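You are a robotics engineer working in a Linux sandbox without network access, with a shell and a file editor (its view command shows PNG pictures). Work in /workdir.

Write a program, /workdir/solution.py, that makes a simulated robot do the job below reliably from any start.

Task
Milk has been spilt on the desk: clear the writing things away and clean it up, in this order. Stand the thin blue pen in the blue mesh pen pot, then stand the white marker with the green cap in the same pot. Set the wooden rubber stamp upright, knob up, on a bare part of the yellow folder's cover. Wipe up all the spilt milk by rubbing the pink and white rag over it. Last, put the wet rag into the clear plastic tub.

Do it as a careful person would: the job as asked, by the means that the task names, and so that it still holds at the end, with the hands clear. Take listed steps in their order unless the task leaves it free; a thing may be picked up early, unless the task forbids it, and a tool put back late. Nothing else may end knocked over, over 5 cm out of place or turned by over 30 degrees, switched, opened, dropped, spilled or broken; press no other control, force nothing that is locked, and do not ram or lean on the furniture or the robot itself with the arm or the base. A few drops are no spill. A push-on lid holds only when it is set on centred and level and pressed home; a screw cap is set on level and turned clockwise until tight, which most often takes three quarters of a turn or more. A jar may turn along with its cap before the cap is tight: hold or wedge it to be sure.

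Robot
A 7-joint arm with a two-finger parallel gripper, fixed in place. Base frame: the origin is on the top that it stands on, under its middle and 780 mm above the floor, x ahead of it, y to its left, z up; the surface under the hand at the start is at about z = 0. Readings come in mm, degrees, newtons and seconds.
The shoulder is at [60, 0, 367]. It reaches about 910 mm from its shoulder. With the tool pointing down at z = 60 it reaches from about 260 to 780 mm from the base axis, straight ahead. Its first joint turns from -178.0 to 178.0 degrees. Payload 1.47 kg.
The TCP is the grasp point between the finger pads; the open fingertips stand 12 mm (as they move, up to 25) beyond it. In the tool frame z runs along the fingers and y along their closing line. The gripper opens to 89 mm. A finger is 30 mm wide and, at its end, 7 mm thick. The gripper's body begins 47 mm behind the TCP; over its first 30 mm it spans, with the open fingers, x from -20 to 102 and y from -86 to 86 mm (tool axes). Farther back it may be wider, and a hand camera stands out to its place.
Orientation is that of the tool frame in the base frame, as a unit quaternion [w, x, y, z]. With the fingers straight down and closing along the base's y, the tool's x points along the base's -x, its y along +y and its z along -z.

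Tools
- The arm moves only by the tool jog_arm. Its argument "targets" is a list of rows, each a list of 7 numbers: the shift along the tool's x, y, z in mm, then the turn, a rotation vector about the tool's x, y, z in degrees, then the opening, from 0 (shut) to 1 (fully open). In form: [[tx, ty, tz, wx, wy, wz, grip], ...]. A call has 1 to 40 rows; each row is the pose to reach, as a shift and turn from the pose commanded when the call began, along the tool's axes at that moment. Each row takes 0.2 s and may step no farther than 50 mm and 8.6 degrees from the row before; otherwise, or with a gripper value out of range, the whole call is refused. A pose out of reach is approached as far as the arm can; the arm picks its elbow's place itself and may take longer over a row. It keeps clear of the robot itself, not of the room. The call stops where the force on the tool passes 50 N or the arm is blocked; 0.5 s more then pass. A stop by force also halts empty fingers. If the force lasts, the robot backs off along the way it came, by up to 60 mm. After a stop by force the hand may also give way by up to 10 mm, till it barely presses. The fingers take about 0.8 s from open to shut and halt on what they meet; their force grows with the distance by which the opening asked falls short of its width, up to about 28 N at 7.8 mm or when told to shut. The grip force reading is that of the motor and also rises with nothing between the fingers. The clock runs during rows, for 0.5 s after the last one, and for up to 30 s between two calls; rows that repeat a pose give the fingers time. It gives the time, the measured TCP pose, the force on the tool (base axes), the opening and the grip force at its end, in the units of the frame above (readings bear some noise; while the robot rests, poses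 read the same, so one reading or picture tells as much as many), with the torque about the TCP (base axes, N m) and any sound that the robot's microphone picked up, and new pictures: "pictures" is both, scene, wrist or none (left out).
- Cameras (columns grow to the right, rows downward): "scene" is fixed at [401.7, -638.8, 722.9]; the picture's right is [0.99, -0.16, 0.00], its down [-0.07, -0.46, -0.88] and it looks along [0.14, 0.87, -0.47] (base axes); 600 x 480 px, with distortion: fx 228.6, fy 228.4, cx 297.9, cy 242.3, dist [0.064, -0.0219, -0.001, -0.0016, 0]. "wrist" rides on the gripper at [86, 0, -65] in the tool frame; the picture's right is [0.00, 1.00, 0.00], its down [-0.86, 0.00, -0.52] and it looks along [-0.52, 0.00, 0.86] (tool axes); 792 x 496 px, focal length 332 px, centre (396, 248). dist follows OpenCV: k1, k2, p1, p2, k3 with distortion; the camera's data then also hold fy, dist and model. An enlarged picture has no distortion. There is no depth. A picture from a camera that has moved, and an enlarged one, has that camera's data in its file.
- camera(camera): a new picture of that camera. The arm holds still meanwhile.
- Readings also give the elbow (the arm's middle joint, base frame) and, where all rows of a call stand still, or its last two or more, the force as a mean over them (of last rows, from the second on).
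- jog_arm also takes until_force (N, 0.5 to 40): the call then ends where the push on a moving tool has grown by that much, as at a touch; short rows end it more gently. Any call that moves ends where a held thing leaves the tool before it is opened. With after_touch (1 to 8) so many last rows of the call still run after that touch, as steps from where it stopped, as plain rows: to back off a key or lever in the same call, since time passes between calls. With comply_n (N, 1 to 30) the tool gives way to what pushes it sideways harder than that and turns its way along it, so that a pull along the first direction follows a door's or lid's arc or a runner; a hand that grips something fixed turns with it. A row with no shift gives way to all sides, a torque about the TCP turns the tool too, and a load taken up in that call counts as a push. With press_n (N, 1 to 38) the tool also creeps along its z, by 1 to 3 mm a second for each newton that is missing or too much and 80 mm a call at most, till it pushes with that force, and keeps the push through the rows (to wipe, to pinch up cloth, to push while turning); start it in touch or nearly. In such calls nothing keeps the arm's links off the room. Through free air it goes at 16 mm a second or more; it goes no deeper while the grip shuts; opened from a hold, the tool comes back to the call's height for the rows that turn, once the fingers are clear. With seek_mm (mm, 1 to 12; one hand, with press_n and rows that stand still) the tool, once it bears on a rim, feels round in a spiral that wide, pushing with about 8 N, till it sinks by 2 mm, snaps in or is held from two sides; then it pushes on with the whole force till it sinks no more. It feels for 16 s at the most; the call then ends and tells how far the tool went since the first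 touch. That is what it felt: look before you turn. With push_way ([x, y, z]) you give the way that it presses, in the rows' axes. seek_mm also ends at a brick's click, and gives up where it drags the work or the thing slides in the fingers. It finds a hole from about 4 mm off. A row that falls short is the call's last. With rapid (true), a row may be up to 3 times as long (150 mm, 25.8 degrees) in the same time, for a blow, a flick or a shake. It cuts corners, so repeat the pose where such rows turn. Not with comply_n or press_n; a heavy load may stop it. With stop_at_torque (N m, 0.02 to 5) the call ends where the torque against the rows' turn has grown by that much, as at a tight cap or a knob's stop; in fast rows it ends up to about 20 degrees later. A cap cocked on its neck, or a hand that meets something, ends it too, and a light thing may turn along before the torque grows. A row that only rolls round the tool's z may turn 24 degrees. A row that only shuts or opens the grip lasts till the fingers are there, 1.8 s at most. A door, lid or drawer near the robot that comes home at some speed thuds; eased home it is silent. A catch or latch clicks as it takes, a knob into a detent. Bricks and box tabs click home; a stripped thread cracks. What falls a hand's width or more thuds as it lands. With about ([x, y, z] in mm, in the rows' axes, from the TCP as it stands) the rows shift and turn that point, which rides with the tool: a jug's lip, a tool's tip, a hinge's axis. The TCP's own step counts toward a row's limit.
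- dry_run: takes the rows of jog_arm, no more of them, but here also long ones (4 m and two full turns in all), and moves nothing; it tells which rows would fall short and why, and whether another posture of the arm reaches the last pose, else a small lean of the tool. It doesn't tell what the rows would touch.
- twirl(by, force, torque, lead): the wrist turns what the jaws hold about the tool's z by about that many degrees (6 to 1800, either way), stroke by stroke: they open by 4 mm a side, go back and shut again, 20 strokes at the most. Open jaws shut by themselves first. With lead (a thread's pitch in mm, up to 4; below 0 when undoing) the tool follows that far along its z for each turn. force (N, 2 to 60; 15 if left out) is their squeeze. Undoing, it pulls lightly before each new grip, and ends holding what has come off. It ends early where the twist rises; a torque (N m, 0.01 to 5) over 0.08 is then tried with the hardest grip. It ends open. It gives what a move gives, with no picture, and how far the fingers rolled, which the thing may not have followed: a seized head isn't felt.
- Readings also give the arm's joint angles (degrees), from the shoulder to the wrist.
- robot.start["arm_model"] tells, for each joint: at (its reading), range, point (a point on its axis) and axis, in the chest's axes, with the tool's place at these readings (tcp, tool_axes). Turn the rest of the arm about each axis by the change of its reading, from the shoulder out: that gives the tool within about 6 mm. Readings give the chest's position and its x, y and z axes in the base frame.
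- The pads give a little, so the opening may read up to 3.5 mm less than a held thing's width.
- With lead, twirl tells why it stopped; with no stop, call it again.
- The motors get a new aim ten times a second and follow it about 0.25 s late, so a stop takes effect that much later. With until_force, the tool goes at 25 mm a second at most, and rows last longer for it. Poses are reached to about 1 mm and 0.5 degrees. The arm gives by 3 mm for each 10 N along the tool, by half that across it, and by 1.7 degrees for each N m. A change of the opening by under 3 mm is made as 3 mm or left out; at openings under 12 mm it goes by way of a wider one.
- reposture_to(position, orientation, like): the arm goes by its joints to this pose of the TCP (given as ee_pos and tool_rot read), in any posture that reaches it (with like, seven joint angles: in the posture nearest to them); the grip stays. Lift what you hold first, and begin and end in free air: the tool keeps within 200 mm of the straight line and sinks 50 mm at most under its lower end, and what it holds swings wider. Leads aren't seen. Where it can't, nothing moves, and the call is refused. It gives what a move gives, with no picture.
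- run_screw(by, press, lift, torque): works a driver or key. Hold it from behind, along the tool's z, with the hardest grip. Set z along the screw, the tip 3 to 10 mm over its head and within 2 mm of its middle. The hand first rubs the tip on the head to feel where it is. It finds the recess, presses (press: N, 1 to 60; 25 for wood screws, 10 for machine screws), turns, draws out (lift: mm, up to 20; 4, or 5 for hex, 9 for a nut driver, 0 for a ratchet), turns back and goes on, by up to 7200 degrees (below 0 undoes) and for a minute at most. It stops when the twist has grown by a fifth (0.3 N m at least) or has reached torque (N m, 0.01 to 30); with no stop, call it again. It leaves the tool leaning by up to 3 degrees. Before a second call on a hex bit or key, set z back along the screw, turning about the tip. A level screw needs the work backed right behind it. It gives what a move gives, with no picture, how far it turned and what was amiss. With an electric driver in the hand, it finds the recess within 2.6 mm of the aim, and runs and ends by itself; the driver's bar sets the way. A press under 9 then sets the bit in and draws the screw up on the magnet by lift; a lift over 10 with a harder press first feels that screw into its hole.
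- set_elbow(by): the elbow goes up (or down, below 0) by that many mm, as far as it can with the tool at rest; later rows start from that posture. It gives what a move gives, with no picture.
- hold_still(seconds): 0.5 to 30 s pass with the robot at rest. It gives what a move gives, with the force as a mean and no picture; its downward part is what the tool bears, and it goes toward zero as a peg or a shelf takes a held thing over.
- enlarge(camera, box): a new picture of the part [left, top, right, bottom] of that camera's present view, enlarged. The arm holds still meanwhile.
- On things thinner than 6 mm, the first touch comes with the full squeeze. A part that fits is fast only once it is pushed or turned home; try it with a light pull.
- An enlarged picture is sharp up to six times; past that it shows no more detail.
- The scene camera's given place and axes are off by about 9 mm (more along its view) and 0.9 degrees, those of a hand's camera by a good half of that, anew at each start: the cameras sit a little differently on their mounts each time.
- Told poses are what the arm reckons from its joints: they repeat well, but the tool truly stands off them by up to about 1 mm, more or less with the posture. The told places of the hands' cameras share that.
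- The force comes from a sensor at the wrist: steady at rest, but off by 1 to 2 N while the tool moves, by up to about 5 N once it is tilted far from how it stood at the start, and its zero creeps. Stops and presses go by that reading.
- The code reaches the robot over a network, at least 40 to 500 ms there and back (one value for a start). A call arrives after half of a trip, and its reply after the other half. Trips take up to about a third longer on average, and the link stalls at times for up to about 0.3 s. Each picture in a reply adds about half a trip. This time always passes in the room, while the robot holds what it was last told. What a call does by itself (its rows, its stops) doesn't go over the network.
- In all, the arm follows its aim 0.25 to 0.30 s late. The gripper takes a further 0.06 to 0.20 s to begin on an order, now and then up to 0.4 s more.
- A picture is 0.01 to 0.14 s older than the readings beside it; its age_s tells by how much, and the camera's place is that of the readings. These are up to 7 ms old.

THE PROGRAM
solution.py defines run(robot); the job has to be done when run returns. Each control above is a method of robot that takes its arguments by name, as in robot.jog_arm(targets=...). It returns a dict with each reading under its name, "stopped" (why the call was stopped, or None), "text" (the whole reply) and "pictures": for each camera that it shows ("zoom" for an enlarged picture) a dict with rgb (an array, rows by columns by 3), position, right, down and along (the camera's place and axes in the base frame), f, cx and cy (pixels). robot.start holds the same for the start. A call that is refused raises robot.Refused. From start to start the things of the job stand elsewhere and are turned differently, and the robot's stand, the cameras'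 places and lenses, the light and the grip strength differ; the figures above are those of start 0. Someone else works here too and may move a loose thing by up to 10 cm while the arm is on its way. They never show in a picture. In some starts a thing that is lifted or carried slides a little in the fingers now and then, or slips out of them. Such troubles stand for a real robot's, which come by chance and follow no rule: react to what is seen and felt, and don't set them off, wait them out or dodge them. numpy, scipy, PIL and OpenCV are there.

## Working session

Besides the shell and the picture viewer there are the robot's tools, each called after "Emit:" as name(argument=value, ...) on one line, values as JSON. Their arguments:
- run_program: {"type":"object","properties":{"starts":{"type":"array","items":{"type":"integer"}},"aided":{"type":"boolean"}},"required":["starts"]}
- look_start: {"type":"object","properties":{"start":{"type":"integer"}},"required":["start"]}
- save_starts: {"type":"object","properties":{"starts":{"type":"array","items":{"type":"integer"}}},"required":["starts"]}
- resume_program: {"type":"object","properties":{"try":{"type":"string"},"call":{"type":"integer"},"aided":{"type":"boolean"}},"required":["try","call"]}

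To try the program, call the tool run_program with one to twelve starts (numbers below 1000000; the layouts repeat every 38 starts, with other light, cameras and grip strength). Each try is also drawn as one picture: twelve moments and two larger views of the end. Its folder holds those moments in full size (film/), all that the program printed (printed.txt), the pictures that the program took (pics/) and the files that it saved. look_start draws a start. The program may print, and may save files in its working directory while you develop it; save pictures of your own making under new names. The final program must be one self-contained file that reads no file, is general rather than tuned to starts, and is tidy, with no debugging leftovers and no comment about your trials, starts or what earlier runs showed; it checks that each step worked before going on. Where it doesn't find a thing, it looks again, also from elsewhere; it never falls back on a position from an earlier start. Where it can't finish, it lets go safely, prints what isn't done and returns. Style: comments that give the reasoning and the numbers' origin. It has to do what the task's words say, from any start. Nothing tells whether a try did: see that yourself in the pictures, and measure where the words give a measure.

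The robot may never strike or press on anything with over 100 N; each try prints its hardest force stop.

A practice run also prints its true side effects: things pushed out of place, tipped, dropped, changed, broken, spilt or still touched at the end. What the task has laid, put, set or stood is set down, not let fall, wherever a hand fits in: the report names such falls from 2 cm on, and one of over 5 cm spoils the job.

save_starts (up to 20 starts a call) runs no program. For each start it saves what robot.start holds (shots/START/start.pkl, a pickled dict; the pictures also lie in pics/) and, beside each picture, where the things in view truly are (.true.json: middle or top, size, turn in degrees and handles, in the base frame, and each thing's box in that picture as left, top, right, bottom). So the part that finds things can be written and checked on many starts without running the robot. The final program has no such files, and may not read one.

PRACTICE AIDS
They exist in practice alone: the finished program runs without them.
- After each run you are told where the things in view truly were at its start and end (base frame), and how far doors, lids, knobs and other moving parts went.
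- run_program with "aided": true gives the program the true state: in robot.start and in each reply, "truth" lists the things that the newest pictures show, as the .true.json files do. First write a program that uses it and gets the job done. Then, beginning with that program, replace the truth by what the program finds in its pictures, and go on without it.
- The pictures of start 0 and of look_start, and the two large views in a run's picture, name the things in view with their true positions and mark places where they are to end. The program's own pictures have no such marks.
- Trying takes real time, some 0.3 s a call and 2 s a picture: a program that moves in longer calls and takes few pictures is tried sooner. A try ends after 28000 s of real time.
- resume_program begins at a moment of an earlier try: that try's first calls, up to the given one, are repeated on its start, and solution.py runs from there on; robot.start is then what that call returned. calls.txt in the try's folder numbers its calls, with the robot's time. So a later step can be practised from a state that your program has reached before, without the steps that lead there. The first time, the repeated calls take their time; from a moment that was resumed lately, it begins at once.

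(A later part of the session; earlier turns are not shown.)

Emit:
run_program(starts=[5032,5033,5034,5035,5036,5037,5038,5039,5040,5041], aided=false)

```text
start 5032: the program ran to its end; ended at 590 s after 426 calls; force stops 0; side effects: stamp tipped; picture: runs/040_start5032/film.png
truly, at the start (base frame, mm): pen middle [702.0, -39.0, 5.0], turned 11.0 degrees; pen pot middle [491.0, -77.0, 49.0], turned 20.0 degrees; marker pen middle [625.0, 134.0, 9.0], turned -22.0 degrees; rubber stamp middle [198.0, 29.0, 39.0], turned 30.0 degrees; yellow folder middle [553.0, 370.0, 25.0], turned 6.0 degrees; pink rag middle [817.0, 219.0, 8.0], its own corners [[751.0, 137.0, 1.0], [873.0, 185.0, 1.0], [892.0, 296.0, 5.0], [740.0, 297.0, 1.0]], 46% lying open; clear tub middle [450.0, 70.0, 30.0], turned 0.0 degrees; computer case middle [275.0, 544.0, 145.0], turned -5.0 degrees; small bubble wrap scrap middle [205.0, 315.0, 18.0], its own corners [[190.0, 261.0, 10.0], [258.0, 296.0, 29.0], [219.0, 368.0, 7.0], [152.0, 331.0, 3.0]], 95% lying open; near video lead plug middle [319.0, 337.0, 8.0], turned -98.0 degrees; near lead connector middle [232.0, 304.0, 9.0], turned -84.0 degrees; near lead plug middle [267.0, 259.0, 20.0], turned 125.0 degrees; far lead connector middle [351.0, 349.0, 9.0], turned -92.0 degrees; crumpled plastic bag middle [262.0, 246.0, 4.0], its own corners [[159.0, 159.0, 7.0], [348.0, 169.0, 0.0], [366.0, 330.0, 1.0], [166.0, 328.0, 0.0]], 80% lying open; far power lead middle [304.0, 420.0, 6.0]; far lead plug middle [325.0, 429.0, 20.0], turned 150.0 degrees
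truly, at the end (base frame, mm): pen middle [488.0, -80.0, 63.0], turned 51.0 degrees; pen pot middle [491.0, -77.0, 49.0], turned 20.0 degrees; marker pen middle [509.0, -88.0, 72.0], turned -107.0 degrees; rubber stamp middle [375.0, 124.0, 16.0], turned 126.0 degrees; yellow folder middle [553.0, 370.0, 25.0], turned 6.0 degrees; pink rag middle [817.0, 219.0, 8.0], its own corners [[751.0, 137.0, 1.0], [873.0, 185.0, 1.0], [892.0, 296.0, 5.0], [740.0, 297.0, 1.0]], 46% lying open; clear tub middle [457.0, 71.0, 30.0], turned -4.0 degrees; near lead plug middle [267.0, 259.0, 20.0], turned 125.0 degrees; near power lead middle [246.0, 236.0, 6.0]; crumpled plastic bag middle [262.0, 246.0, 4.0], its own corners [[159.0, 159.0, 7.0], [348.0, 169.0, 0.0], [366.0, 330.0, 1.0], [166.0, 328.0, 0.0]], 80% lying open; near lead connector middle [232.0, 304.0, 9.0], turned -84.0 degrees; small bubble wrap scrap middle [205.0, 315.0, 18.0], its own corners [[190.0, 261.0, 10.0], [258.0, 296.0, 29.0], [219.0, 368.0, 7.0], [152.0, 331.0, 3.0]], 95% lying open; near video lead plug middle [319.0, 337.0, 8.0], turned -98.0 degrees; far lead connector middle [351.0, 349.0, 9.0], turned -92.0 degrees; video lead middle [446.0, 307.0, 4.0]; far video lead plug middle [167.0, 365.0, 7.0], turned 68.0 degrees
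truly, parts that move: computer power button slides from 0 (shut) to 2 (open) mm: -0 at the start, -0 to -0 on the way, -0 at the end; lower blue folder cover turns from 0 (shut) to 178 (open) degrees: -0 at the start, -0 to -0 on the way, -0 at the end; upper blue folder cover turns from 0 (shut) to 178 (open) degrees: -0 at the start, -0 to -0 on the way, -0 at the end; yellow folder cover turns from 0 (shut) to 178 (open) degrees: -0 at the start, -0 to -0 on the way, -0 at the end; left key slides from 0 (shut) to 3 (open) mm: -0 at the start, -0 to -0 on the way, -0 at the end; right ctrl key slides from 0 (shut) to 3 (open) mm: -0 at the start, -0 to -0 on the way, -0 at the end; down key slides from 0 (shut) to 3 (open) mm: -0 at the start, -0 to -0 on the way, -0 at the end; number pad zero key slides from 0 (shut) to 3 (open) mm: -0 at the start, -0 to -0 on the way, -0 at the end
Trying again: the arm was stopped: stopped in row 5: the held thing left the tool; the commanded pose is now the measured one
Trying again: the arm was stopped: stopped in row 19: the held thing left the tool; the commanded pose is now the measured one
Trying again: the arm was stopped: stopped in row 10: the held thing left the tool; the commanded pose is now the measured one
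Trying again: the stamp is nowhere to be seen
Trying again: the stamp is nowhere to be seen
Trying again: the stamp is nowhere to be seen
Trying again: the stamp is nowhere to be seen
Trying again: the stamp is nowhere to be seen
Trying again: the stamp can't be reached
Trying again: the stamp can't be reached
Trying again: the stamp can't be reached
Trying again: the stamp can't be reached
Not done: set the stamp on the folder; wipe up the milk; put the rag into the tub

start 5033: the program ran to its end; ended at 441 s after 285 calls; force stops 0; side effects: none; picture: runs/040_start5033/film.png
truly, at the start (base frame, mm): pen middle [710.0, -85.0, 5.0], turned -174.0 degrees; pen pot middle [606.0, -8.0, 49.0], turned -90.0 degrees; marker pen middle [612.0, 72.0, 9.0], turned -167.0 degrees; rubber stamp middle [229.0, 1.0, 39.0], turned 122.0 degrees; yellow folder middle [553.0, 370.0, 25.0], turned 6.0 degrees; pink rag middle [817.0, 219.0, 8.0], its own corners [[751.0, 137.0, 1.0], [873.0, 185.0, 1.0], [892.0, 296.0, 5.0], [740.0, 297.0, 1.0]], 46% lying open; clear tub middle [426.0, 49.0, 30.0], turned -10.0 degrees
truly, at the end (base frame, mm): pen middle [621.0, -20.0, 73.0], turned 113.0 degrees; pen pot middle [615.0, 4.0, 49.0], turned -86.0 degrees; marker pen middle [614.0, 10.0, 72.0], turned -114.0 degrees; rubber stamp middle [668.0, 324.0, 63.0], turned -56.0 degrees; yellow folder middle [553.0, 370.0, 25.0], turned 6.0 degrees; pink rag middle [425.0, 52.0, 21.0], its own corners [[398.0, 93.0, 5.0], [382.0, 24.0, 6.0], [442.0, 63.0, 5.0], [433.0, 72.0, 5.0]], 19% lying open; clear tub middle [426.0, 49.0, 30.0], turned -10.0 degrees; near power lead middle [246.0, 236.0, 6.0]; near lead plug middle [267.0, 259.0,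 20.0], turned 125.0 degrees; crumpled plastic bag middle [262.0, 246.0, 4.0], its own corners [[159.0, 159.0, 7.0], [348.0, 169.0, 0.0], [366.0, 330.0, 1.0], [166.0, 328.0, 0.0]], 80% lying open; video lead middle [446.0, 307.0, 4.0]; near lead connector middle [232.0, 304.0, 9.0], turned -84.0 degrees; near video lead plug middle [319.0, 337.0, 8.0], turned -98.0 degrees; top paper sheet middle [486.0, 339.0, 26.0], its own corners [[399.0, 224.0, 14.0], [594.0, 244.0, 16.0], [572.0, 454.0, 37.0], [377.0, 433.0, 36.0]], 100% lying open; bottom paper sheet middle [487.0, 338.0, 25.0], its own corners [[396.0, 226.0, 14.0], [592.0, 239.0, 15.0], [578.0, 449.0, 36.0], [382.0, 436.0, 35.0]], 100% lying open; middle paper sheet middle [485.0, 340.0, 26.0], its own corners [[402.0, 222.0, 14.0], [596.0, 248.0, 17.0], [567.0, 458.0, 37.0], [373.0, 431.0, 35.0]], 100% lying open
truly, parts that move: computer power button slides from 0 (shut) to 2 (open) mm: -0 at the start, -0 to -0 on the way, -0 at the end; lower blue folder cover turns from 0 (shut) to 178 (open) degrees: -0 at the start, -0 to -0 on the way, -0 at the end; upper blue folder cover turns from 0 (shut) to 178 (open) degrees: -0 at the start, -0 to -0 on the way, -0 at the end; yellow folder cover turns from 0 (shut) to 178 (open) degrees: -0 at the start, -0 to -0 on the way, -0 at the end; number pad zero key slides from 0 (shut) to 3 (open) mm: -0 at the start, -0 to -0 on the way, -0 at the end; down key slides from 0 (shut) to 3 (open) mm: -0 at the start, -0 to -0 on the way, -0 at the end; up key slides from 0 (shut) to 3 (open) mm: -0 at the start, -0 to -0 on the way, -0 at the end; left key slides from 0 (shut) to 3 (open) mm: -0 at the start, -0 to -0 on the way, -0 at the end
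Trying again: the pen isn't seen where it belongs
The job is done.

start 5034: the program ran to its end; ended at 396 s after 269 calls; force stops 0; side effects: none; picture: runs/040_start5034/film.png
truly, at the start (base frame, mm): pen middle [684.0, -102.0, 5.0], turned 159.0 degrees; pen pot middle [488.0, -84.0, 49.0], turned -126.0 degrees; marker pen middle [593.0, 86.0, 9.0], turned 95.0 degrees; rubber stamp middle [197.0, -19.0, 39.0], turned 115.0 degrees; yellow folder middle [603.0, 370.0, 25.0], turned 6.0 degrees; pink rag middle [867.0, 219.0, 8.0], its own corners [[801.0, 137.0, 1.0], [923.0, 185.0, 1.0], [942.0, 296.0, 5.0], [790.0, 297.0, 1.0]], 46% lying open; clear tub middle [500.0, 70.0, 30.0], turned 0.0 degrees
truly, at the end (base frame, mm): pen middle [476.0, -97.0, 68.0], turned 67.0 degrees; pen pot middle [488.0, -84.0, 49.0], turned -126.0 degrees; marker pen middle [478.0, -82.0, 66.0], turned 43.0 degrees; rubber stamp middle [705.0, 314.0, 62.0], turned 23.0 degrees; yellow folder middle [603.0, 370.0, 25.0], turned 6.0 degrees; pink rag middle [488.0, 59.0, 23.0], its own corners [[498.0, 22.0, 5.0], [520.0, 57.0, 8.0], [487.0, 30.0, 6.0], [464.0, 13.0, 6.0]], 12% lying open; clear tub middle [500.0, 70.0, 30.0], turned 0.0 degrees; near power lead middle [296.0, 236.0, 6.0]; near lead plug middle [317.0, 259.0, 20.0], turned 125.0 degrees; crumpled plastic bag middle [312.0, 246.0, 4.0], its own corners [[209.0, 159.0, 7.0], [398.0, 169.0, 0.0], [416.0, 330.0, 1.0], [216.0, 328.0, 0.0]], 80% lying open; near lead connector middle [282.0, 304.0, 9.0], turned -84.0 degrees; small bubble wrap scrap middle [255.0, 315.0, 18.0], its own corners [[240.0, 261.0, 10.0], [308.0, 296.0, 29.0], [269.0, 368.0, 7.0], [202.0, 331.0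, 3.0]], 95% lying open; near video lead plug middle [369.0, 337.0, 8.0], turned -98.0 degrees; video lead middle [496.0, 307.0, 4.0]; far lead connector middle [401.0, 349.0, 9.0], turned -92.0 degrees; top paper sheet middle [536.0, 339.0, 26.0], its own corners [[449.0, 224.0, 14.0], [644.0, 244.0, 16.0], [622.0, 454.0, 37.0], [427.0, 433.0, 35.0]], 100% lying open
truly, parts that move: computer power button slides from 0 (shut) to 2 (open) mm: -0 at the start, -0 to -0 on the way, -0 at the end; lower blue folder cover turns from 0 (shut) to 178 (open) degrees: -0 at the start, -0 to -0 on the way, -0 at the end; upper blue folder cover turns from 0 (shut) to 178 (open) degrees: -0 at the start, -0 to -0 on the way, -0 at the end; yellow folder cover turns from 0 (shut) to 178 (open) degrees: -0 at the start, -0 to -0 on the way, -0 at the end; down key slides from 0 (shut) to 3 (open) mm: -0 at the start, -0 to -0 on the way, -0 at the end; up key slides from 0 (shut) to 3 (open) mm: -0 at the start, -0 to -0 on the way, -0 at the end; left key slides from 0 (shut) to 3 (open) mm: -0 at the start, -0 to -0 on the way, -0 at the end; right monitor screen turns from 0 (shut) to 16 (open) degrees: -0 at the start, -0 to -0 on the way, -0 at the end
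The job is done.

start 5035: the program ran to its end; ended at 438 s after 261 calls; force stops 0; side effects: none; picture: runs/040_start5035/film.png
truly, at the start (base frame, mm): pen middle [502.0, -589.0, 5.0], turned -40.0 degrees; pen pot middle [226.0, -353.0, 49.0], turned 49.0 degrees; marker pen middle [533.0, -378.0, 9.0], turned 133.0 degrees; rubber stamp middle [155.0, -184.0, 39.0], turned -118.0 degrees; yellow folder middle [653.0, -129.0, 25.0], turned -39.0 degrees; pink rag middle [732.0, -422.0, 8.0], its own corners [[628.0, -434.0, 1.0], [748.0, -486.0, 1.0], [840.0, -421.0, 5.0], [733.0, -313.0, 1.0]], 46% lying open; clear tub middle [359.0, -385.0, 30.0], turned -41.0 degrees; top paper sheet middle [583.0, -104.0, 26.0], its own corners [[440.0, -124.0, 14.0], [593.0, -247.0, 16.0], [725.0, -83.0, 37.0], [573.0, 40.0, 35.0]], 100% lying open; middle paper sheet middle [583.0, -102.0, 26.0], its own corners [[441.0, -127.0, 14.0], [597.0, -245.0, 17.0], [725.0, -77.0, 37.0], [569.0, 41.0, 35.0]], 100% lying open; bottom paper sheet middle [583.0, -105.0, 25.0], its own corners [[440.0, -120.0, 14.0], [588.0, -249.0, 15.0], [726.0, -90.0, 36.0], [579.0, 39.0, 35.0]], 100% lying open; video lead middle [533.0, -98.0, 4.0]; near lead plug middle [372.0, -6.0, 20.0], turned 80.0 degrees; near video lead plug middle [464.0, 13.0, 8.0], turned -143.0 degrees; far lead connector middle [495.0, -2.0, 9.0], turned -137.0 degrees; computer case middle [579.0, 191.0, 145.0], turned -50.0 degrees; crumpled plastic bag middle [359.0, -11.0, 4.0], its own corners [[225.0, 0.0, 7.0], [365.0, -126.0, 0.0], [492.0, -26.0, 1.0], [350.0, 114.0, 0.0]], 80% lying open
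truly, at the end (base frame, mm): pen middle [221.0, -365.0, 63.0], turned 129.0 degrees; pen pot middle [226.0, -353.0, 49.0], turned 49.0 degrees; marker pen middle [216.0, -349.0, 66.0], turned -140.0 degrees; rubber stamp middle [703.0, -260.0, 61.0], turned 7.0 degrees; yellow folder middle [653.0, -129.0, 25.0], turned -39.0 degrees; pink rag middle [343.0, -400.0, 25.0], its own corners [[360.0, -437.0, 7.0], [324.0, -411.0, 5.0], [348.0, -401.0, 5.0], [306.0, -410.0, 8.0]], 12% lying open; clear tub middle [359.0, -385.0, 30.0], turned -41.0 degrees; near power lead middle [341.0, -7.0, 6.0]; near lead plug middle [372.0, -6.0, 20.0], turned 80.0 degrees; crumpled plastic bag middle [359.0, -11.0, 4.0], its own corners [[225.0, 0.0, 7.0], [365.0, -126.0, 0.0], [492.0, -26.0, 1.0], [350.0, 114.0, 0.0]], 80% lying open; video lead middle [533.0, -98.0, 4.0]; near lead connector middle [379.0, 52.0, 9.0], turned -129.0 degrees; near video lead plug middle [464.0, 13.0, 8.0], turned -143.0 degrees; top paper sheet middle [583.0, -104.0, 26.0], its own corners [[440.0, -124.0, 14.0], [593.0, -247.0, 16.0], [725.0, -83.0, 37.0], [573.0, 40.0, 36.0]], 100% lying open; bottom paper sheet middle [583.0, -105.0, 25.0], its own corners [[440.0, -121.0, 14.0], [588.0, -249.0, 15.0], [726.0, -90.0, 36.0], [579.0, 39.0, 35.0]], 100% lying open; middle paper sheet middle [583.0, -102.0, 26.0], its own corners [[441.0, -127.0, 14.0], [597.0, -245.0, 17.0], [725.0, -77.0, 37.0], [569.0, 41.0, 35.0]], 100% lying open
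truly, parts that move: lower blue folder cover turns from 0 (shut) to 178 (open) degrees: -0 at the start, -0 to -0 on the way, -0 at the end; upper blue folder cover turns from 0 (shut) to 178 (open) degrees: -0 at the start, -0 to -0 on the way, -0 at the end; yellow folder cover turns from 0 (shut) to 178 (open) degrees: -0 at the start, -0 to -0 on the way, -0 at the end; number pad zero key slides from 0 (shut) to 3 (open) mm: -0 at the start, -0 to -0 on the way, -0 at the end; left key slides from 0 (shut) to 3 (open) mm: -0 at the start, -0 to -0 on the way, -0 at the end; down key slides from 0 (shut) to 3 (open) mm: -0 at the start, -0 to -0 on the way, -0 at the end; up key slides from 0 (shut) to 3 (open) mm: -0 at the start, -0 to -0 on the way, -0 at the end; right ctrl key slides from 0 (shut) to 3 (open) mm: -0 at the start, -0 to 0.1 on the way, 0.1 at the end
The job is done.

start 5036: the program ran to its end; ended at 393 s after 262 calls; force stops 0; side effects: none; picture: runs/040_start5036/film.png
truly, at the start (base frame, mm): pen middle [821.0, -83.0, 5.0], turned 67.0 degrees; pen pot middle [623.0, 21.0, 49.0], turned -15.0 degrees; marker pen middle [605.0, 95.0, 9.0], turned 0.0 degrees; rubber stamp middle [353.0, -74.0, 39.0], turned 24.0 degrees; yellow folder middle [553.0, 370.0, 25.0], turned 6.0 degrees; pink rag middle [817.0, 219.0, 8.0], its own corners [[751.0, 137.0, 1.0], [873.0, 185.0, 1.0], [892.0, 296.0, 5.0], [740.0, 297.0, 1.0]], 46% lying open; clear tub middle [450.0, 70.0, 30.0], turned 0.0 degrees; top paper sheet middle [485.0, 339.0, 26.0], its own corners [[399.0, 224.0, 14.0], [594.0, 244.0, 16.0], [572.0, 454.0, 37.0], [377.0, 433.0, 35.0]], 100% lying open; middle paper sheet middle [485.0,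 340.0, 26.0], its own corners [[402.0, 222.0, 14.0], [596.0, 248.0, 17.0], [567.0, 458.0, 37.0], [373.0, 431.0, 35.0]], 100% lying open; bottom paper sheet middle [487.0, 338.0, 25.0], its own corners [[396.0, 226.0, 14.0], [592.0, 239.0, 15.0], [578.0, 450.0, 36.0], [382.0, 436.0, 35.0]], 100% lying open; video lead middle [446.0, 307.0, 4.0]; upper blue folder cover middle [555.0, 339.0, 21.0], turned to -0.0 degrees (shut 0.0, open 178.0); upper blue folder middle [556.0, 338.0, 19.0], turned 4.0 degrees; lower blue folder cover middle [562.0, 324.0, 16.0], turned to -0.0 degrees (shut 0.0, open 178.0); yellow folder cover middle [553.0, 371.0, 27.0], turned to -0.0 degrees (shut 0.0, open 178.0); lower blue folder middle [563.0, 323.0, 14.0], turned 4.0 degrees
truly, at the end (base frame, mm): pen middle [624.0, 3.0, 68.0], turned 128.0 degrees; pen pot middle [623.0, 21.0, 49.0], turned -15.0 degrees; marker pen middle [615.0, 17.0, 65.0], turned -107.0 degrees; rubber stamp middle [667.0, 311.0, 61.0], turned 160.0 degrees; yellow folder middle [553.0, 370.0, 25.0], turned 6.0 degrees; pink rag middle [451.0, 64.0, 22.0], its own corners [[484.0, 35.0, 16.0], [453.0, 33.0, 6.0], [449.0, 101.0, 5.0], [442.0, 44.0, 13.0]], 14% lying open; clear tub middle [450.0, 70.0, 30.0], turned 0.0 degrees; near power lead middle [246.0, 236.0, 6.0]; near lead plug middle [267.0, 259.0, 20.0], turned 125.0 degrees; crumpled plastic bag middle [262.0, 246.0, 4.0], its own corners [[159.0, 159.0, 7.0], [348.0, 169.0, 0.0], [366.0, 330.0, 1.0], [166.0, 328.0, 0.0]], 80% lying open; video lead middle [446.0, 307.0, 4.0]; near lead connector middle [232.0, 304.0, 9.0], turned -84.0 degrees; near video lead plug middle [319.0, 337.0, 8.0], turned -98.0 degrees; top paper sheet middle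 [486.0, 339.0, 26.0], its own corners [[399.0, 224.0, 14.0], [594.0, 244.0, 16.0], [572.0, 454.0, 37.0], [377.0, 433.0, 36.0]], 100% lying open; bottom paper sheet middle [487.0, 338.0, 25.0], its own corners [[396.0, 226.0, 14.0], [592.0, 239.0, 15.0], [578.0, 450.0, 36.0], [382.0, 436.0, 35.0]], 100% lying open; middle paper sheet middle [485.0, 340.0, 26.0], its own corners [[402.0, 222.0, 14.0], [596.0, 248.0, 17.0], [567.0, 458.0, 37.0], [373.0, 431.0, 35.0]], 100% lying open
truly, parts that move: upper blue folder cover turns from 0 (shut) to 178 (open) degrees: -0 at the start, -0 to -0 on the way, -0 at the end; lower blue folder cover turns from 0 (shut) to 178 (open) degrees: -0 at the start, -0 to -0 on the way, -0 at the end; yellow folder cover turns from 0 (shut) to 178 (open) degrees: -0 at the start, -0 to -0 on the way, -0 at the end; right monitor screen turns from 0 (shut) to 16 (open) degrees: -0 at the start, -0 to -0 on the way, -0 at the end; computer power button slides from 0 (shut) to 2 (open) mm: -0 at the start, -0 to -0 on the way, -0 at the end; number pad zero key slides from 0 (shut) to 3 (open) mm: -0 at the start, -0 to -0 on the way, -0 at the end; left key slides from 0 (shut) to 3 (open) mm: -0 at the start, -0 to -0 on the way, -0 at the end; down key slides from 0 (shut) to 3 (open) mm: -0 at the start, -0 to -0 on the way, -0 at the end
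The job is done.

start 5037: the program ran to its end; ended at 626 s after 397 calls; force stops 0; side effects: none; picture: runs/040_start5037/film.png
truly, at the start (base frame, mm): pen middle [687.0, -86.0, 5.0], turned -61.0 degrees; pen pot middle [414.0, -69.0, 49.0], turned -1.0 degrees; marker pen middle [492.0, 109.0, 9.0], turned -81.0 degrees; rubber stamp middle [553.0, -38.0, 39.0], turned 49.0 degrees; yellow folder middle [553.0, 370.0, 25.0], turned 6.0 degrees; pink rag middle [817.0, 219.0, 8.0], its own corners [[751.0, 137.0, 1.0], [873.0, 185.0, 1.0], [892.0, 296.0, 5.0], [740.0, 297.0, 1.0]], 46% lying open; clear tub middle [348.0, 74.0, 30.0], turned 89.0 degrees; near power lead middle [246.0, 236.0, 6.0]; crumpled plastic bag middle [262.0, 246.0, 4.0], its own corners [[159.0, 159.0, 7.0], [348.0, 169.0, 0.0], [366.0, 330.0, 1.0], [166.0, 328.0, 0.0]], 80% lying open; near lead plug middle [267.0, 259.0, 20.0], turned 125.0 degrees
truly, at the end (base frame, mm): pen middle [392.0, -56.0, 74.0], turned -41.0 degrees; pen pot middle [414.0, -69.0, 49.0], turned -1.0 degrees; marker pen middle [410.0, -78.0, 66.0], turned -170.0 degrees; rubber stamp middle [657.0, 308.0, 61.0], turned -94.0 degrees; yellow folder middle [553.0, 370.0, 25.0], turned 6.0 degrees; pink rag middle [329.0, 75.0, 26.0], its own corners [[327.0, 67.0, 18.0], [315.0, 89.0, 5.0], [346.0, 66.0, 5.0], [338.0, 100.0, 5.0]], 13% lying open; clear tub middle [348.0, 74.0, 30.0], turned 89.0 degrees; near lead plug middle [267.0, 259.0, 20.0], turned 125.0 degrees; near power lead middle [246.0, 236.0, 6.0]; crumpled plastic bag middle [262.0, 246.0, 4.0], its own corners [[159.0, 159.0, 7.0], [348.0, 169.0, 0.0], [366.0, 330.0, 1.0], [166.0, 328.0, 0.0]],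 80% lying open; near lead connector middle [232.0, 304.0, 9.0], turned -84.0 degrees; near video lead plug middle [319.0, 337.0, 8.0], turned -98.0 degrees; small bubble wrap scrap middle [205.0, 315.0, 18.0], its own corners [[190.0, 261.0, 10.0], [258.0, 296.0, 29.0], [219.0, 368.0, 7.0], [152.0, 331.0, 3.0]], 95% lying open; video lead middle [446.0, 307.0, 4.0]; far lead connector middle [351.0, 349.0, 9.0], turned -92.0 degrees; top paper sheet middle [485.0, 339.0, 26.0], its own corners [[399.0, 224.0, 14.0], [594.0, 244.0, 16.0], [572.0, 454.0, 37.0], [377.0, 433.0, 36.0]], 100% lying open
truly, parts that move: computer power button slides from 0 (shut) to 2 (open) mm: -0 at the start, -0 to -0 on the way, -0 at the end; lower blue folder cover turns from 0 (shut) to 178 (open) degrees: -0 at the start, -0 to -0 on the way, -0 at the end; upper blue folder cover turns from 0 (shut) to 178 (open) degrees: -0 at the start, -0 to -0 on the way, -0 at the end; yellow folder cover turns from 0 (shut) to 178 (open) degrees: -0 at the start, -0 to -0 on the way, -0 at the end; right monitor screen turns from 0 (shut) to 16 (open) degrees: -0 at the start, -0 to -0 on the way, -0 at the end; left key slides from 0 (shut) to 3 (open) mm: -0 at the start, -0 to -0 on the way, -0 at the end; down key slides from 0 (shut) to 3 (open) mm: -0 at the start, -0 to -0 on the way, -0 at the end; right key slides from 0 (shut) to 3 (open) mm: -0 at the start, -0 to -0 on the way, -0 at the end
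Trying again: the arm was stopped: stopped in row 5: the held thing left the tool; the commanded pose is now the measured one
Trying again: the arm was stopped: stopped in row 10: the held thing left the tool; the commanded pose is now the measured one
Trying again: there is no way to carry the rag
The job is done.

start 5038: the program ran to its end; ended at 576 s after 308 calls; force stops 0; side effects: none; picture: runs/040_start5038/film.png
truly, at the start (base frame, mm): pen middle [735.0, -91.0, 5.0], turned 162.0 degrees; pen pot middle [474.0, -77.0, 49.0], turned -7.0 degrees; marker pen middle [629.0, 85.0, 9.0], turned -47.0 degrees; rubber stamp middle [364.0, -41.0, 39.0], turned 101.0 degrees; yellow folder middle [553.0, 370.0, 25.0], turned 6.0 degrees; pink rag middle [817.0, 219.0, 8.0], its own corners [[751.0, 137.0, 1.0], [873.0, 185.0, 1.0], [892.0, 296.0, 5.0], [740.0, 297.0, 1.0]], 46% lying open; clear tub middle [470.0, 87.0, 30.0], turned -74.0 degrees
truly, at the end (base frame, mm): pen middle [468.0, -72.0, 64.0], turned -176.0 degrees; pen pot middle [474.0, -77.0, 49.0], turned -7.0 degrees; marker pen middle [461.0, -87.0, 70.0], turned 166.0 degrees; rubber stamp middle [660.0, 317.0, 62.0], turned -95.0 degrees; yellow folder middle [553.0, 370.0, 25.0], turned 6.0 degrees; pink rag middle [474.0, 90.0, 22.0], its own corners [[499.0, 122.0, 5.0], [457.0, 109.0, 5.0], [472.0, 72.0, 5.0], [486.0, 64.0, 6.0]], 16% lying open; clear tub middle [470.0, 87.0, 30.0], turned -73.0 degrees; near power lead middle [246.0, 236.0, 6.0]; near lead plug middle [267.0, 259.0, 20.0], turned 125.0 degrees; crumpled plastic bag middle [262.0, 246.0, 4.0], its own corners [[159.0, 159.0, 7.0], [348.0, 169.0, 0.0], [366.0, 330.0, 1.0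], [166.0, 328.0, 0.0]], 80% lying open; video lead middle [446.0, 307.0, 4.0]; near lead connector middle [232.0, 304.0, 9.0], turned -84.0 degrees; near video lead plug middle [319.0, 337.0, 8.0], turned -98.0 degrees; top paper sheet middle [485.0, 339.0, 26.0], its own corners [[399.0, 224.0, 14.0], [594.0, 244.0, 16.0], [572.0, 454.0, 37.0], [377.0, 433.0, 35.0]], 100% lying open; bottom paper sheet middle [487.0, 338.0, 25.0], its own corners [[396.0, 226.0, 14.0], [592.0, 239.0, 15.0], [578.0, 449.0, 36.0], [382.0, 436.0, 35.0]], 100% lying open; middle paper sheet middle [484.0, 340.0, 26.0], its own corners [[402.0, 222.0, 14.0], [596.0, 248.0, 17.0], [567.0, 458.0, 37.0], [373.0, 431.0, 35.0]], 100% lying open
truly, parts that move: computer power button slides from 0 (shut) to 2 (open) mm: -0 at the start, -0 to -0 on the way, -0 at the end; lower blue folder cover turns from 0 (shut) to 178 (open) degrees: -0 at the start, -0 to -0 on the way, -0 at the end; upper blue folder cover turns from 0 (shut) to 178 (open) degrees: -0 at the start, -0 to -0 on the way, -0 at the end; yellow folder cover turns from 0 (shut) to 178 (open) degrees: -0 at the start, -0 to -0 on the way, -0 at the end; left key slides from 0 (shut) to 3 (open) mm: -0 at the start, -0 to -0 on the way, -0 at the end; down key slides from 0 (shut) to 3 (open) mm: -0 at the start, -0 to -0 on the way, -0 at the end; right key slides from 0 (shut) to 3 (open) mm: -0 at the start, -0 to -0 on the way, -0 at the end; number pad zero key slides from 0 (shut) to 3 (open) mm: -0 at the start, -0 to -0 on the way, -0 at the end
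Trying again: the arm was stopped: stopped in row 5: the held thing left the tool; the commanded pose is now the measured one
The job is done.

start 5039: the program ran to its end; ended at 601 s after 361 calls; force stops 0; side effects: none; picture: runs/040_start5039/film.png
truly, at the start (base frame, mm): pen middle [805.0, -41.0, 5.0], turned 162.0 degrees; pen pot middle [641.0, -38.0, 49.0], turned -173.0 degrees; marker pen middle [588.0, 103.0, 9.0], turned -77.0 degrees; rubber stamp middle [174.0, 9.0, 39.0], turned 106.0 degrees; yellow folder middle [553.0, 370.0, 25.0], turned 6.0 degrees; pink rag middle [817.0, 219.0, 8.0], its own corners [[751.0, 137.0, 1.0], [873.0, 185.0, 1.0], [892.0, 296.0, 5.0], [740.0, 297.0, 1.0]], 46% lying open; clear tub middle [339.0, -19.0, 30.0], turned -14.0 degrees
truly, at the end (base frame, mm): pen middle [647.0, -42.0, 64.0], turned -77.0 degrees; pen pot middle [641.0, -38.0, 49.0], turned -172.0 degrees; marker pen middle [624.0, -42.0, 72.0], turned 21.0 degrees; rubber stamp middle [656.0, 313.0, 61.0], turned 40.0 degrees; yellow folder middle [553.0, 370.0, 25.0], turned 6.0 degrees; pink rag middle [342.0, -24.0, 22.0], its own corners [[348.0, -67.0, 5.0], [358.0, -19.0, 7.0], [308.0, -22.0, 5.0], [316.0, -33.0, 5.0]], 16% lying open; clear tub middle [339.0, -19.0, 30.0], turned -14.0 degrees; near power lead middle [246.0, 236.0, 6.0]; near lead plug middle [267.0, 259.0, 20.0], turned 125.0 degrees; crumpled plastic bag middle [262.0, 246.0, 4.0], its own corners [[159.0, 159.0, 7.0], [348.0, 169.0, 0.0], [366.0, 330.0, 1.0], [166.0, 328.0, 0.0]], 80% lying open; video lead middle [446.0, 307.0, 4.0]; near lead connector middle [232.0, 304.0, 9.0], turned -84.0 degrees; near video lead plug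 middle [319.0, 337.0, 8.0], turned -98.0 degrees; top paper sheet middle [485.0, 339.0, 26.0], its own corners [[399.0, 224.0, 14.0], [594.0, 244.0, 16.0], [572.0, 454.0, 37.0], [377.0, 433.0, 35.0]], 100% lying open; bottom paper sheet middle [487.0, 338.0, 25.0], its own corners [[396.0, 226.0, 14.0], [592.0, 239.0, 15.0], [578.0, 449.0, 36.0], [382.0, 436.0, 35.0]], 100% lying open; middle paper sheet middle [484.0, 340.0, 26.0], its own corners [[402.0, 222.0, 14.0], [596.0, 249.0, 17.0], [567.0, 458.0, 37.0], [373.0, 431.0, 35.0]], 100% lying open
truly, parts that move: computer power button slides from 0 (shut) to 2 (open) mm: -0 at the start, -0 to -0 on the way, -0 at the end; lower blue folder cover turns from 0 (shut) to 178 (open) degrees: -0 at the start, -0 to -0 on the way, -0 at the end; upper blue folder cover turns from 0 (shut) to 178 (open) degrees: -0 at the start, -0 to -0 on the way, -0 at the end; yellow folder cover turns from 0 (shut) to 178 (open) degrees: -0 at the start, -0 to -0 on the way, -0 at the end; down key slides from 0 (shut) to 3 (open) mm: -0 at the start, -0 to -0 on the way, -0 at the end; left key slides from 0 (shut) to 3 (open) mm: -0 at the start, -0 to -0 on the way, -0 at the end; right key slides from 0 (shut) to 3 (open) mm: -0 at the start, -0 to -0 on the way, -0 at the end; right ctrl key slides from 0 (shut) to 3 (open) mm: -0 at the start, -0 to -0 on the way, 0 at the end
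Trying again: the pen is no longer where it was
Trying again: the pen doesn't touch down where it should
Trying again: the arm was stopped: stopped in row 4: the held thing left the tool; the commanded pose is now the measured one
Trying again: the arm was stopped: stopped in row 4: the held thing left the tool; the commanded pose is now the measured one
The job is done.

start 5040: the program ran to its end; ended at 1312 s after 880 calls; force stops 0; side effects: none; picture: runs/040_start5040/film.png
truly, at the start (base frame, mm): pen middle [827.0, -62.0, 5.0], turned -30.0 degrees; pen pot middle [526.0, -84.0, 49.0], turned 28.0 degrees; marker pen middle [698.0, 37.0, 9.0], turned 62.0 degrees; rubber stamp middle [340.0, -50.0, 39.0], turned 23.0 degrees; yellow folder middle [603.0, 370.0, 25.0], turned 6.0 degrees; pink rag middle [867.0, 219.0, 8.0], its own corners [[801.0, 137.0, 1.0], [923.0, 185.0, 1.0], [942.0, 296.0, 5.0], [790.0, 297.0, 1.0]], 46% lying open; clear tub middle [302.0, 61.0, 30.0], turned -87.0 degrees
truly, at the end (base frame, mm): pen middle [514.0, -106.0, 73.0], turned 51.0 degrees; pen pot middle [526.0, -84.0, 49.0], turned 28.0 degrees; marker pen middle [511.0, -84.0, 68.0], turned 175.0 degrees; rubber stamp middle [706.0, 317.0, 62.0], turned 101.0 degrees; yellow folder middle [603.0, 370.0, 25.0], turned 5.0 degrees; pink rag middle [602.0, 54.0, 20.0], its own corners [[611.0, 18.0, 3.0], [635.0, 42.0, 1.0], [589.0, 56.0, 1.0], [614.0, 21.0, 5.0]], 11% lying open; clear tub middle [302.0, 61.0, 30.0], turned -87.0 degrees; lower blue folder cover middle [612.0, 324.0, 16.0], turned to -0.0 degrees (shut 0.0, open 178.0); lower blue folder middle [613.0, 323.0, 14.0], turned 4.0 degrees; video lead middle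 [496.0, 307.0, 4.0]; upper blue folder cover middle [606.0, 339.0, 21.0], turned to -0.0 degrees (shut 0.0, open 178.0); upper blue folder middle [606.0, 338.0, 19.0], turned 4.0 degrees; bottom paper sheet middle [537.0, 337.0, 25.0], its own corners [[446.0, 225.0, 14.0], [642.0, 238.0, 15.0], [628.0, 449.0, 36.0], [432.0, 436.0, 35.0]], 100% lying open; top paper sheet middle [535.0, 339.0, 26.0], its own corners [[449.0, 224.0, 14.0], [644.0, 244.0, 16.0], [622.0, 454.0, 37.0], [427.0, 433.0, 35.0]], 100% lying open; middle paper sheet middle [534.0, 340.0, 26.0], its own corners [[452.0, 222.0, 14.0], [646.0, 248.0, 17.0], [617.0, 457.0, 37.0], [423.0, 431.0, 35.0]], 100% lying open; yellow folder cover middle [603.0, 370.0, 27.0], turned to -0.0 degrees (shut 0.0, open 178.0)
truly, parts that move: computer power button slides from 0 (shut) to 2 (open) mm: -0 at the start, -0 to -0 on the way, -0 at the end; lower blue folder cover turns from 0 (shut) to 178 (open) degrees: -0 at the start, -0 to -0 on the way, -0 at the end; upper blue folder cover turns from 0 (shut) to 178 (open) degrees: -0 at the start, -0 to -0 on the way, -0 at the end; yellow folder cover turns from 0 (shut) to 178 (open) degrees: -0 at the start, -0 to -0 on the way, -0 at the end; left key slides from 0 (shut) to 3 (open) mm: -0 at the start, -0 to -0 on the way, -0 at the end; right ctrl key slides from 0 (shut) to 3 (open) mm: -0 at the start, -0 to -0 on the way, 0 at the end; down key slides from 0 (shut) to 3 (open) mm: -0 at the start, -0 to -0 on the way, -0 at the end; right key slides from 0 (shut) to 3 (open) mm: -0 at the start, -0 to -0 on the way, -0 at the end
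Trying again: there is no way to carry the marker
Trying again: there is no way to carry the rag
Trying again: the tub is nowhere to be seen
Trying again: the tub is nowhere to be seen
Trying again: the tub is nowhere to be seen
Trying again: the tub is nowhere to be seen
Trying again: the tub is nowhere to be seen
Trying again: the tub is nowhere to be seen
Trying again: the tub is nowhere to be seen
Trying again: the tub is nowhere to be seen
Trying again: the tub is nowhere to be seen
Trying again: the tub is nowhere to be seen
Trying again: the tub is nowhere to be seen
Not done: put the rag into the tub

start 5041: the program ran to its end; ended at 448 s after 289 calls; force stops 0; side effects: none; picture: runs/040_start5041/film.png
truly, at the start (base frame, mm): pen middle [668.0, -74.0, 5.0], turned 111.0 degrees; pen pot middle [530.0, -74.0, 49.0], turned -21.0 degrees; marker pen middle [644.0, 113.0, 9.0], turned -57.0 degrees; rubber stamp middle [429.0, -83.0, 39.0], turned 70.0 degrees; yellow folder middle [553.0, 370.0, 25.0], turned 6.0 degrees; pink rag middle [817.0, 219.0, 8.0], its own corners [[751.0, 137.0, 1.0], [873.0, 185.0, 1.0], [892.0, 296.0, 5.0], [740.0, 297.0, 1.0]], 46% lying open; clear tub middle [276.0, 68.0, 30.0], turned 101.0 degrees; video lead middle [446.0, 307.0, 4.0]; top paper sheet middle [485.0, 339.0, 26.0], its own corners [[399.0, 224.0, 14.0], [594.0, 244.0, 16.0], [572.0, 454.0, 37.0], [377.0, 433.0, 35.0]], 100% lying open; middle paper sheet middle [485.0, 340.0, 26.0], its own corners [[402.0, 222.0, 14.0], [596.0, 248.0, 17.0], [567.0, 458.0, 37.0], [373.0, 431.0, 35.0]], 100% lying open; bottom paper sheet middle [487.0, 338.0, 25.0], its own corners [[396.0, 226.0, 14.0], [592.0, 239.0, 15.0],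 [578.0, 450.0, 36.0], [382.0, 436.0, 35.0]], 100% lying open; near lead plug middle [267.0, 259.0, 20.0], turned 125.0 degrees; crumpled plastic bag middle [262.0, 246.0, 4.0], its own corners [[159.0, 159.0, 7.0], [348.0, 169.0, 0.0], [366.0, 330.0, 1.0], [166.0, 328.0, 0.0]], 80% lying open; near power lead middle [246.0, 236.0, 6.0]; near video lead plug middle [319.0, 337.0, 8.0], turned -98.0 degrees; far lead connector middle [351.0, 349.0, 9.0], turned -92.0 degrees
truly, at the end (base frame, mm): pen middle [535.0, -86.0, 63.0], turned 157.0 degrees; pen pot middle [533.0, -75.0, 49.0], turned -25.0 degrees; marker pen middle [542.0, -74.0, 72.0], turned -106.0 degrees; rubber stamp middle [675.0, 314.0, 61.0], turned 127.0 degrees; yellow folder middle [553.0, 370.0, 25.0], turned 6.0 degrees; pink rag middle [282.0, 66.0, 22.0], its own corners [[281.0, 117.0, 5.0], [296.0, 76.0, 5.0], [275.0, 53.0, 5.0], [306.0, 39.0, 5.0]], 14% lying open; clear tub middle [276.0, 68.0, 30.0], turned 100.0 degrees; near power lead middle [246.0, 236.0, 6.0]; near lead plug middle [267.0, 259.0, 20.0], turned 125.0 degrees; crumpled plastic bag middle [262.0, 246.0, 4.0], its own corners [[159.0, 159.0, 7.0], [348.0, 169.0, 0.0], [366.0, 330.0, 1.0], [166.0, 328.0, 0.0]], 80% lying open; video lead middle [446.0, 307.0, 4.0]; near lead connector middle [232.0, 304.0, 9.0], turned -84.0 degrees; near video lead plug middle [319.0, 337.0, 8.0], turned -98.0 degrees; top paper sheet middle [486.0, 339.0, 26.0], its own corners [[399.0, 224.0, 14.0], [594.0, 244.0, 16.0], [572.0, 454.0, 37.0], [377.0, 433.0, 36.0]], 100% lying open; bottom paper sheet middle [487.0, 338.0, 25.0], its own corners [[396.0, 226.0, 14.0], [592.0, 239.0, 15.0], [578.0, 449.0, 36.0], [382.0, 436.0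, 35.0]], 100% lying open; middle paper sheet middle [485.0, 340.0, 26.0], its own corners [[402.0, 222.0, 14.0], [596.0, 248.0, 17.0], [567.0, 457.0, 37.0], [373.0, 431.0, 35.0]], 100% lying open
truly, parts that move: computer power button slides from 0 (shut) to 2 (open) mm: -0 at the start, -0 to -0 on the way, -0 at the end; lower blue folder cover turns from 0 (shut) to 178 (open) degrees: -0 at the start, -0 to -0 on the way, -0 at the end; upper blue folder cover turns from 0 (shut) to 178 (open) degrees: -0 at the start, -0 to -0 on the way, -0 at the end; yellow folder cover turns from 0 (shut) to 178 (open) degrees: -0 at the start, -0 to -0 on the way, -0 at the end; left key slides from 0 (shut) to 3 (open) mm: -0 at the start, -0 to -0 on the way, -0 at the end; number pad zero key slides from 0 (shut) to 3 (open) mm: -0 at the start, -0 to -0 on the way, -0 at the end; right ctrl key slides from 0 (shut) to 3 (open) mm: -0 at the start, -0 to -0 on the way, 0 at the end; right shift key slides from 0 (shut) to 3 (open) mm: -0 at the start, -0 to -0 on the way, -0 at the end
Trying again: the tub is no longer where it was
The job is done.
```

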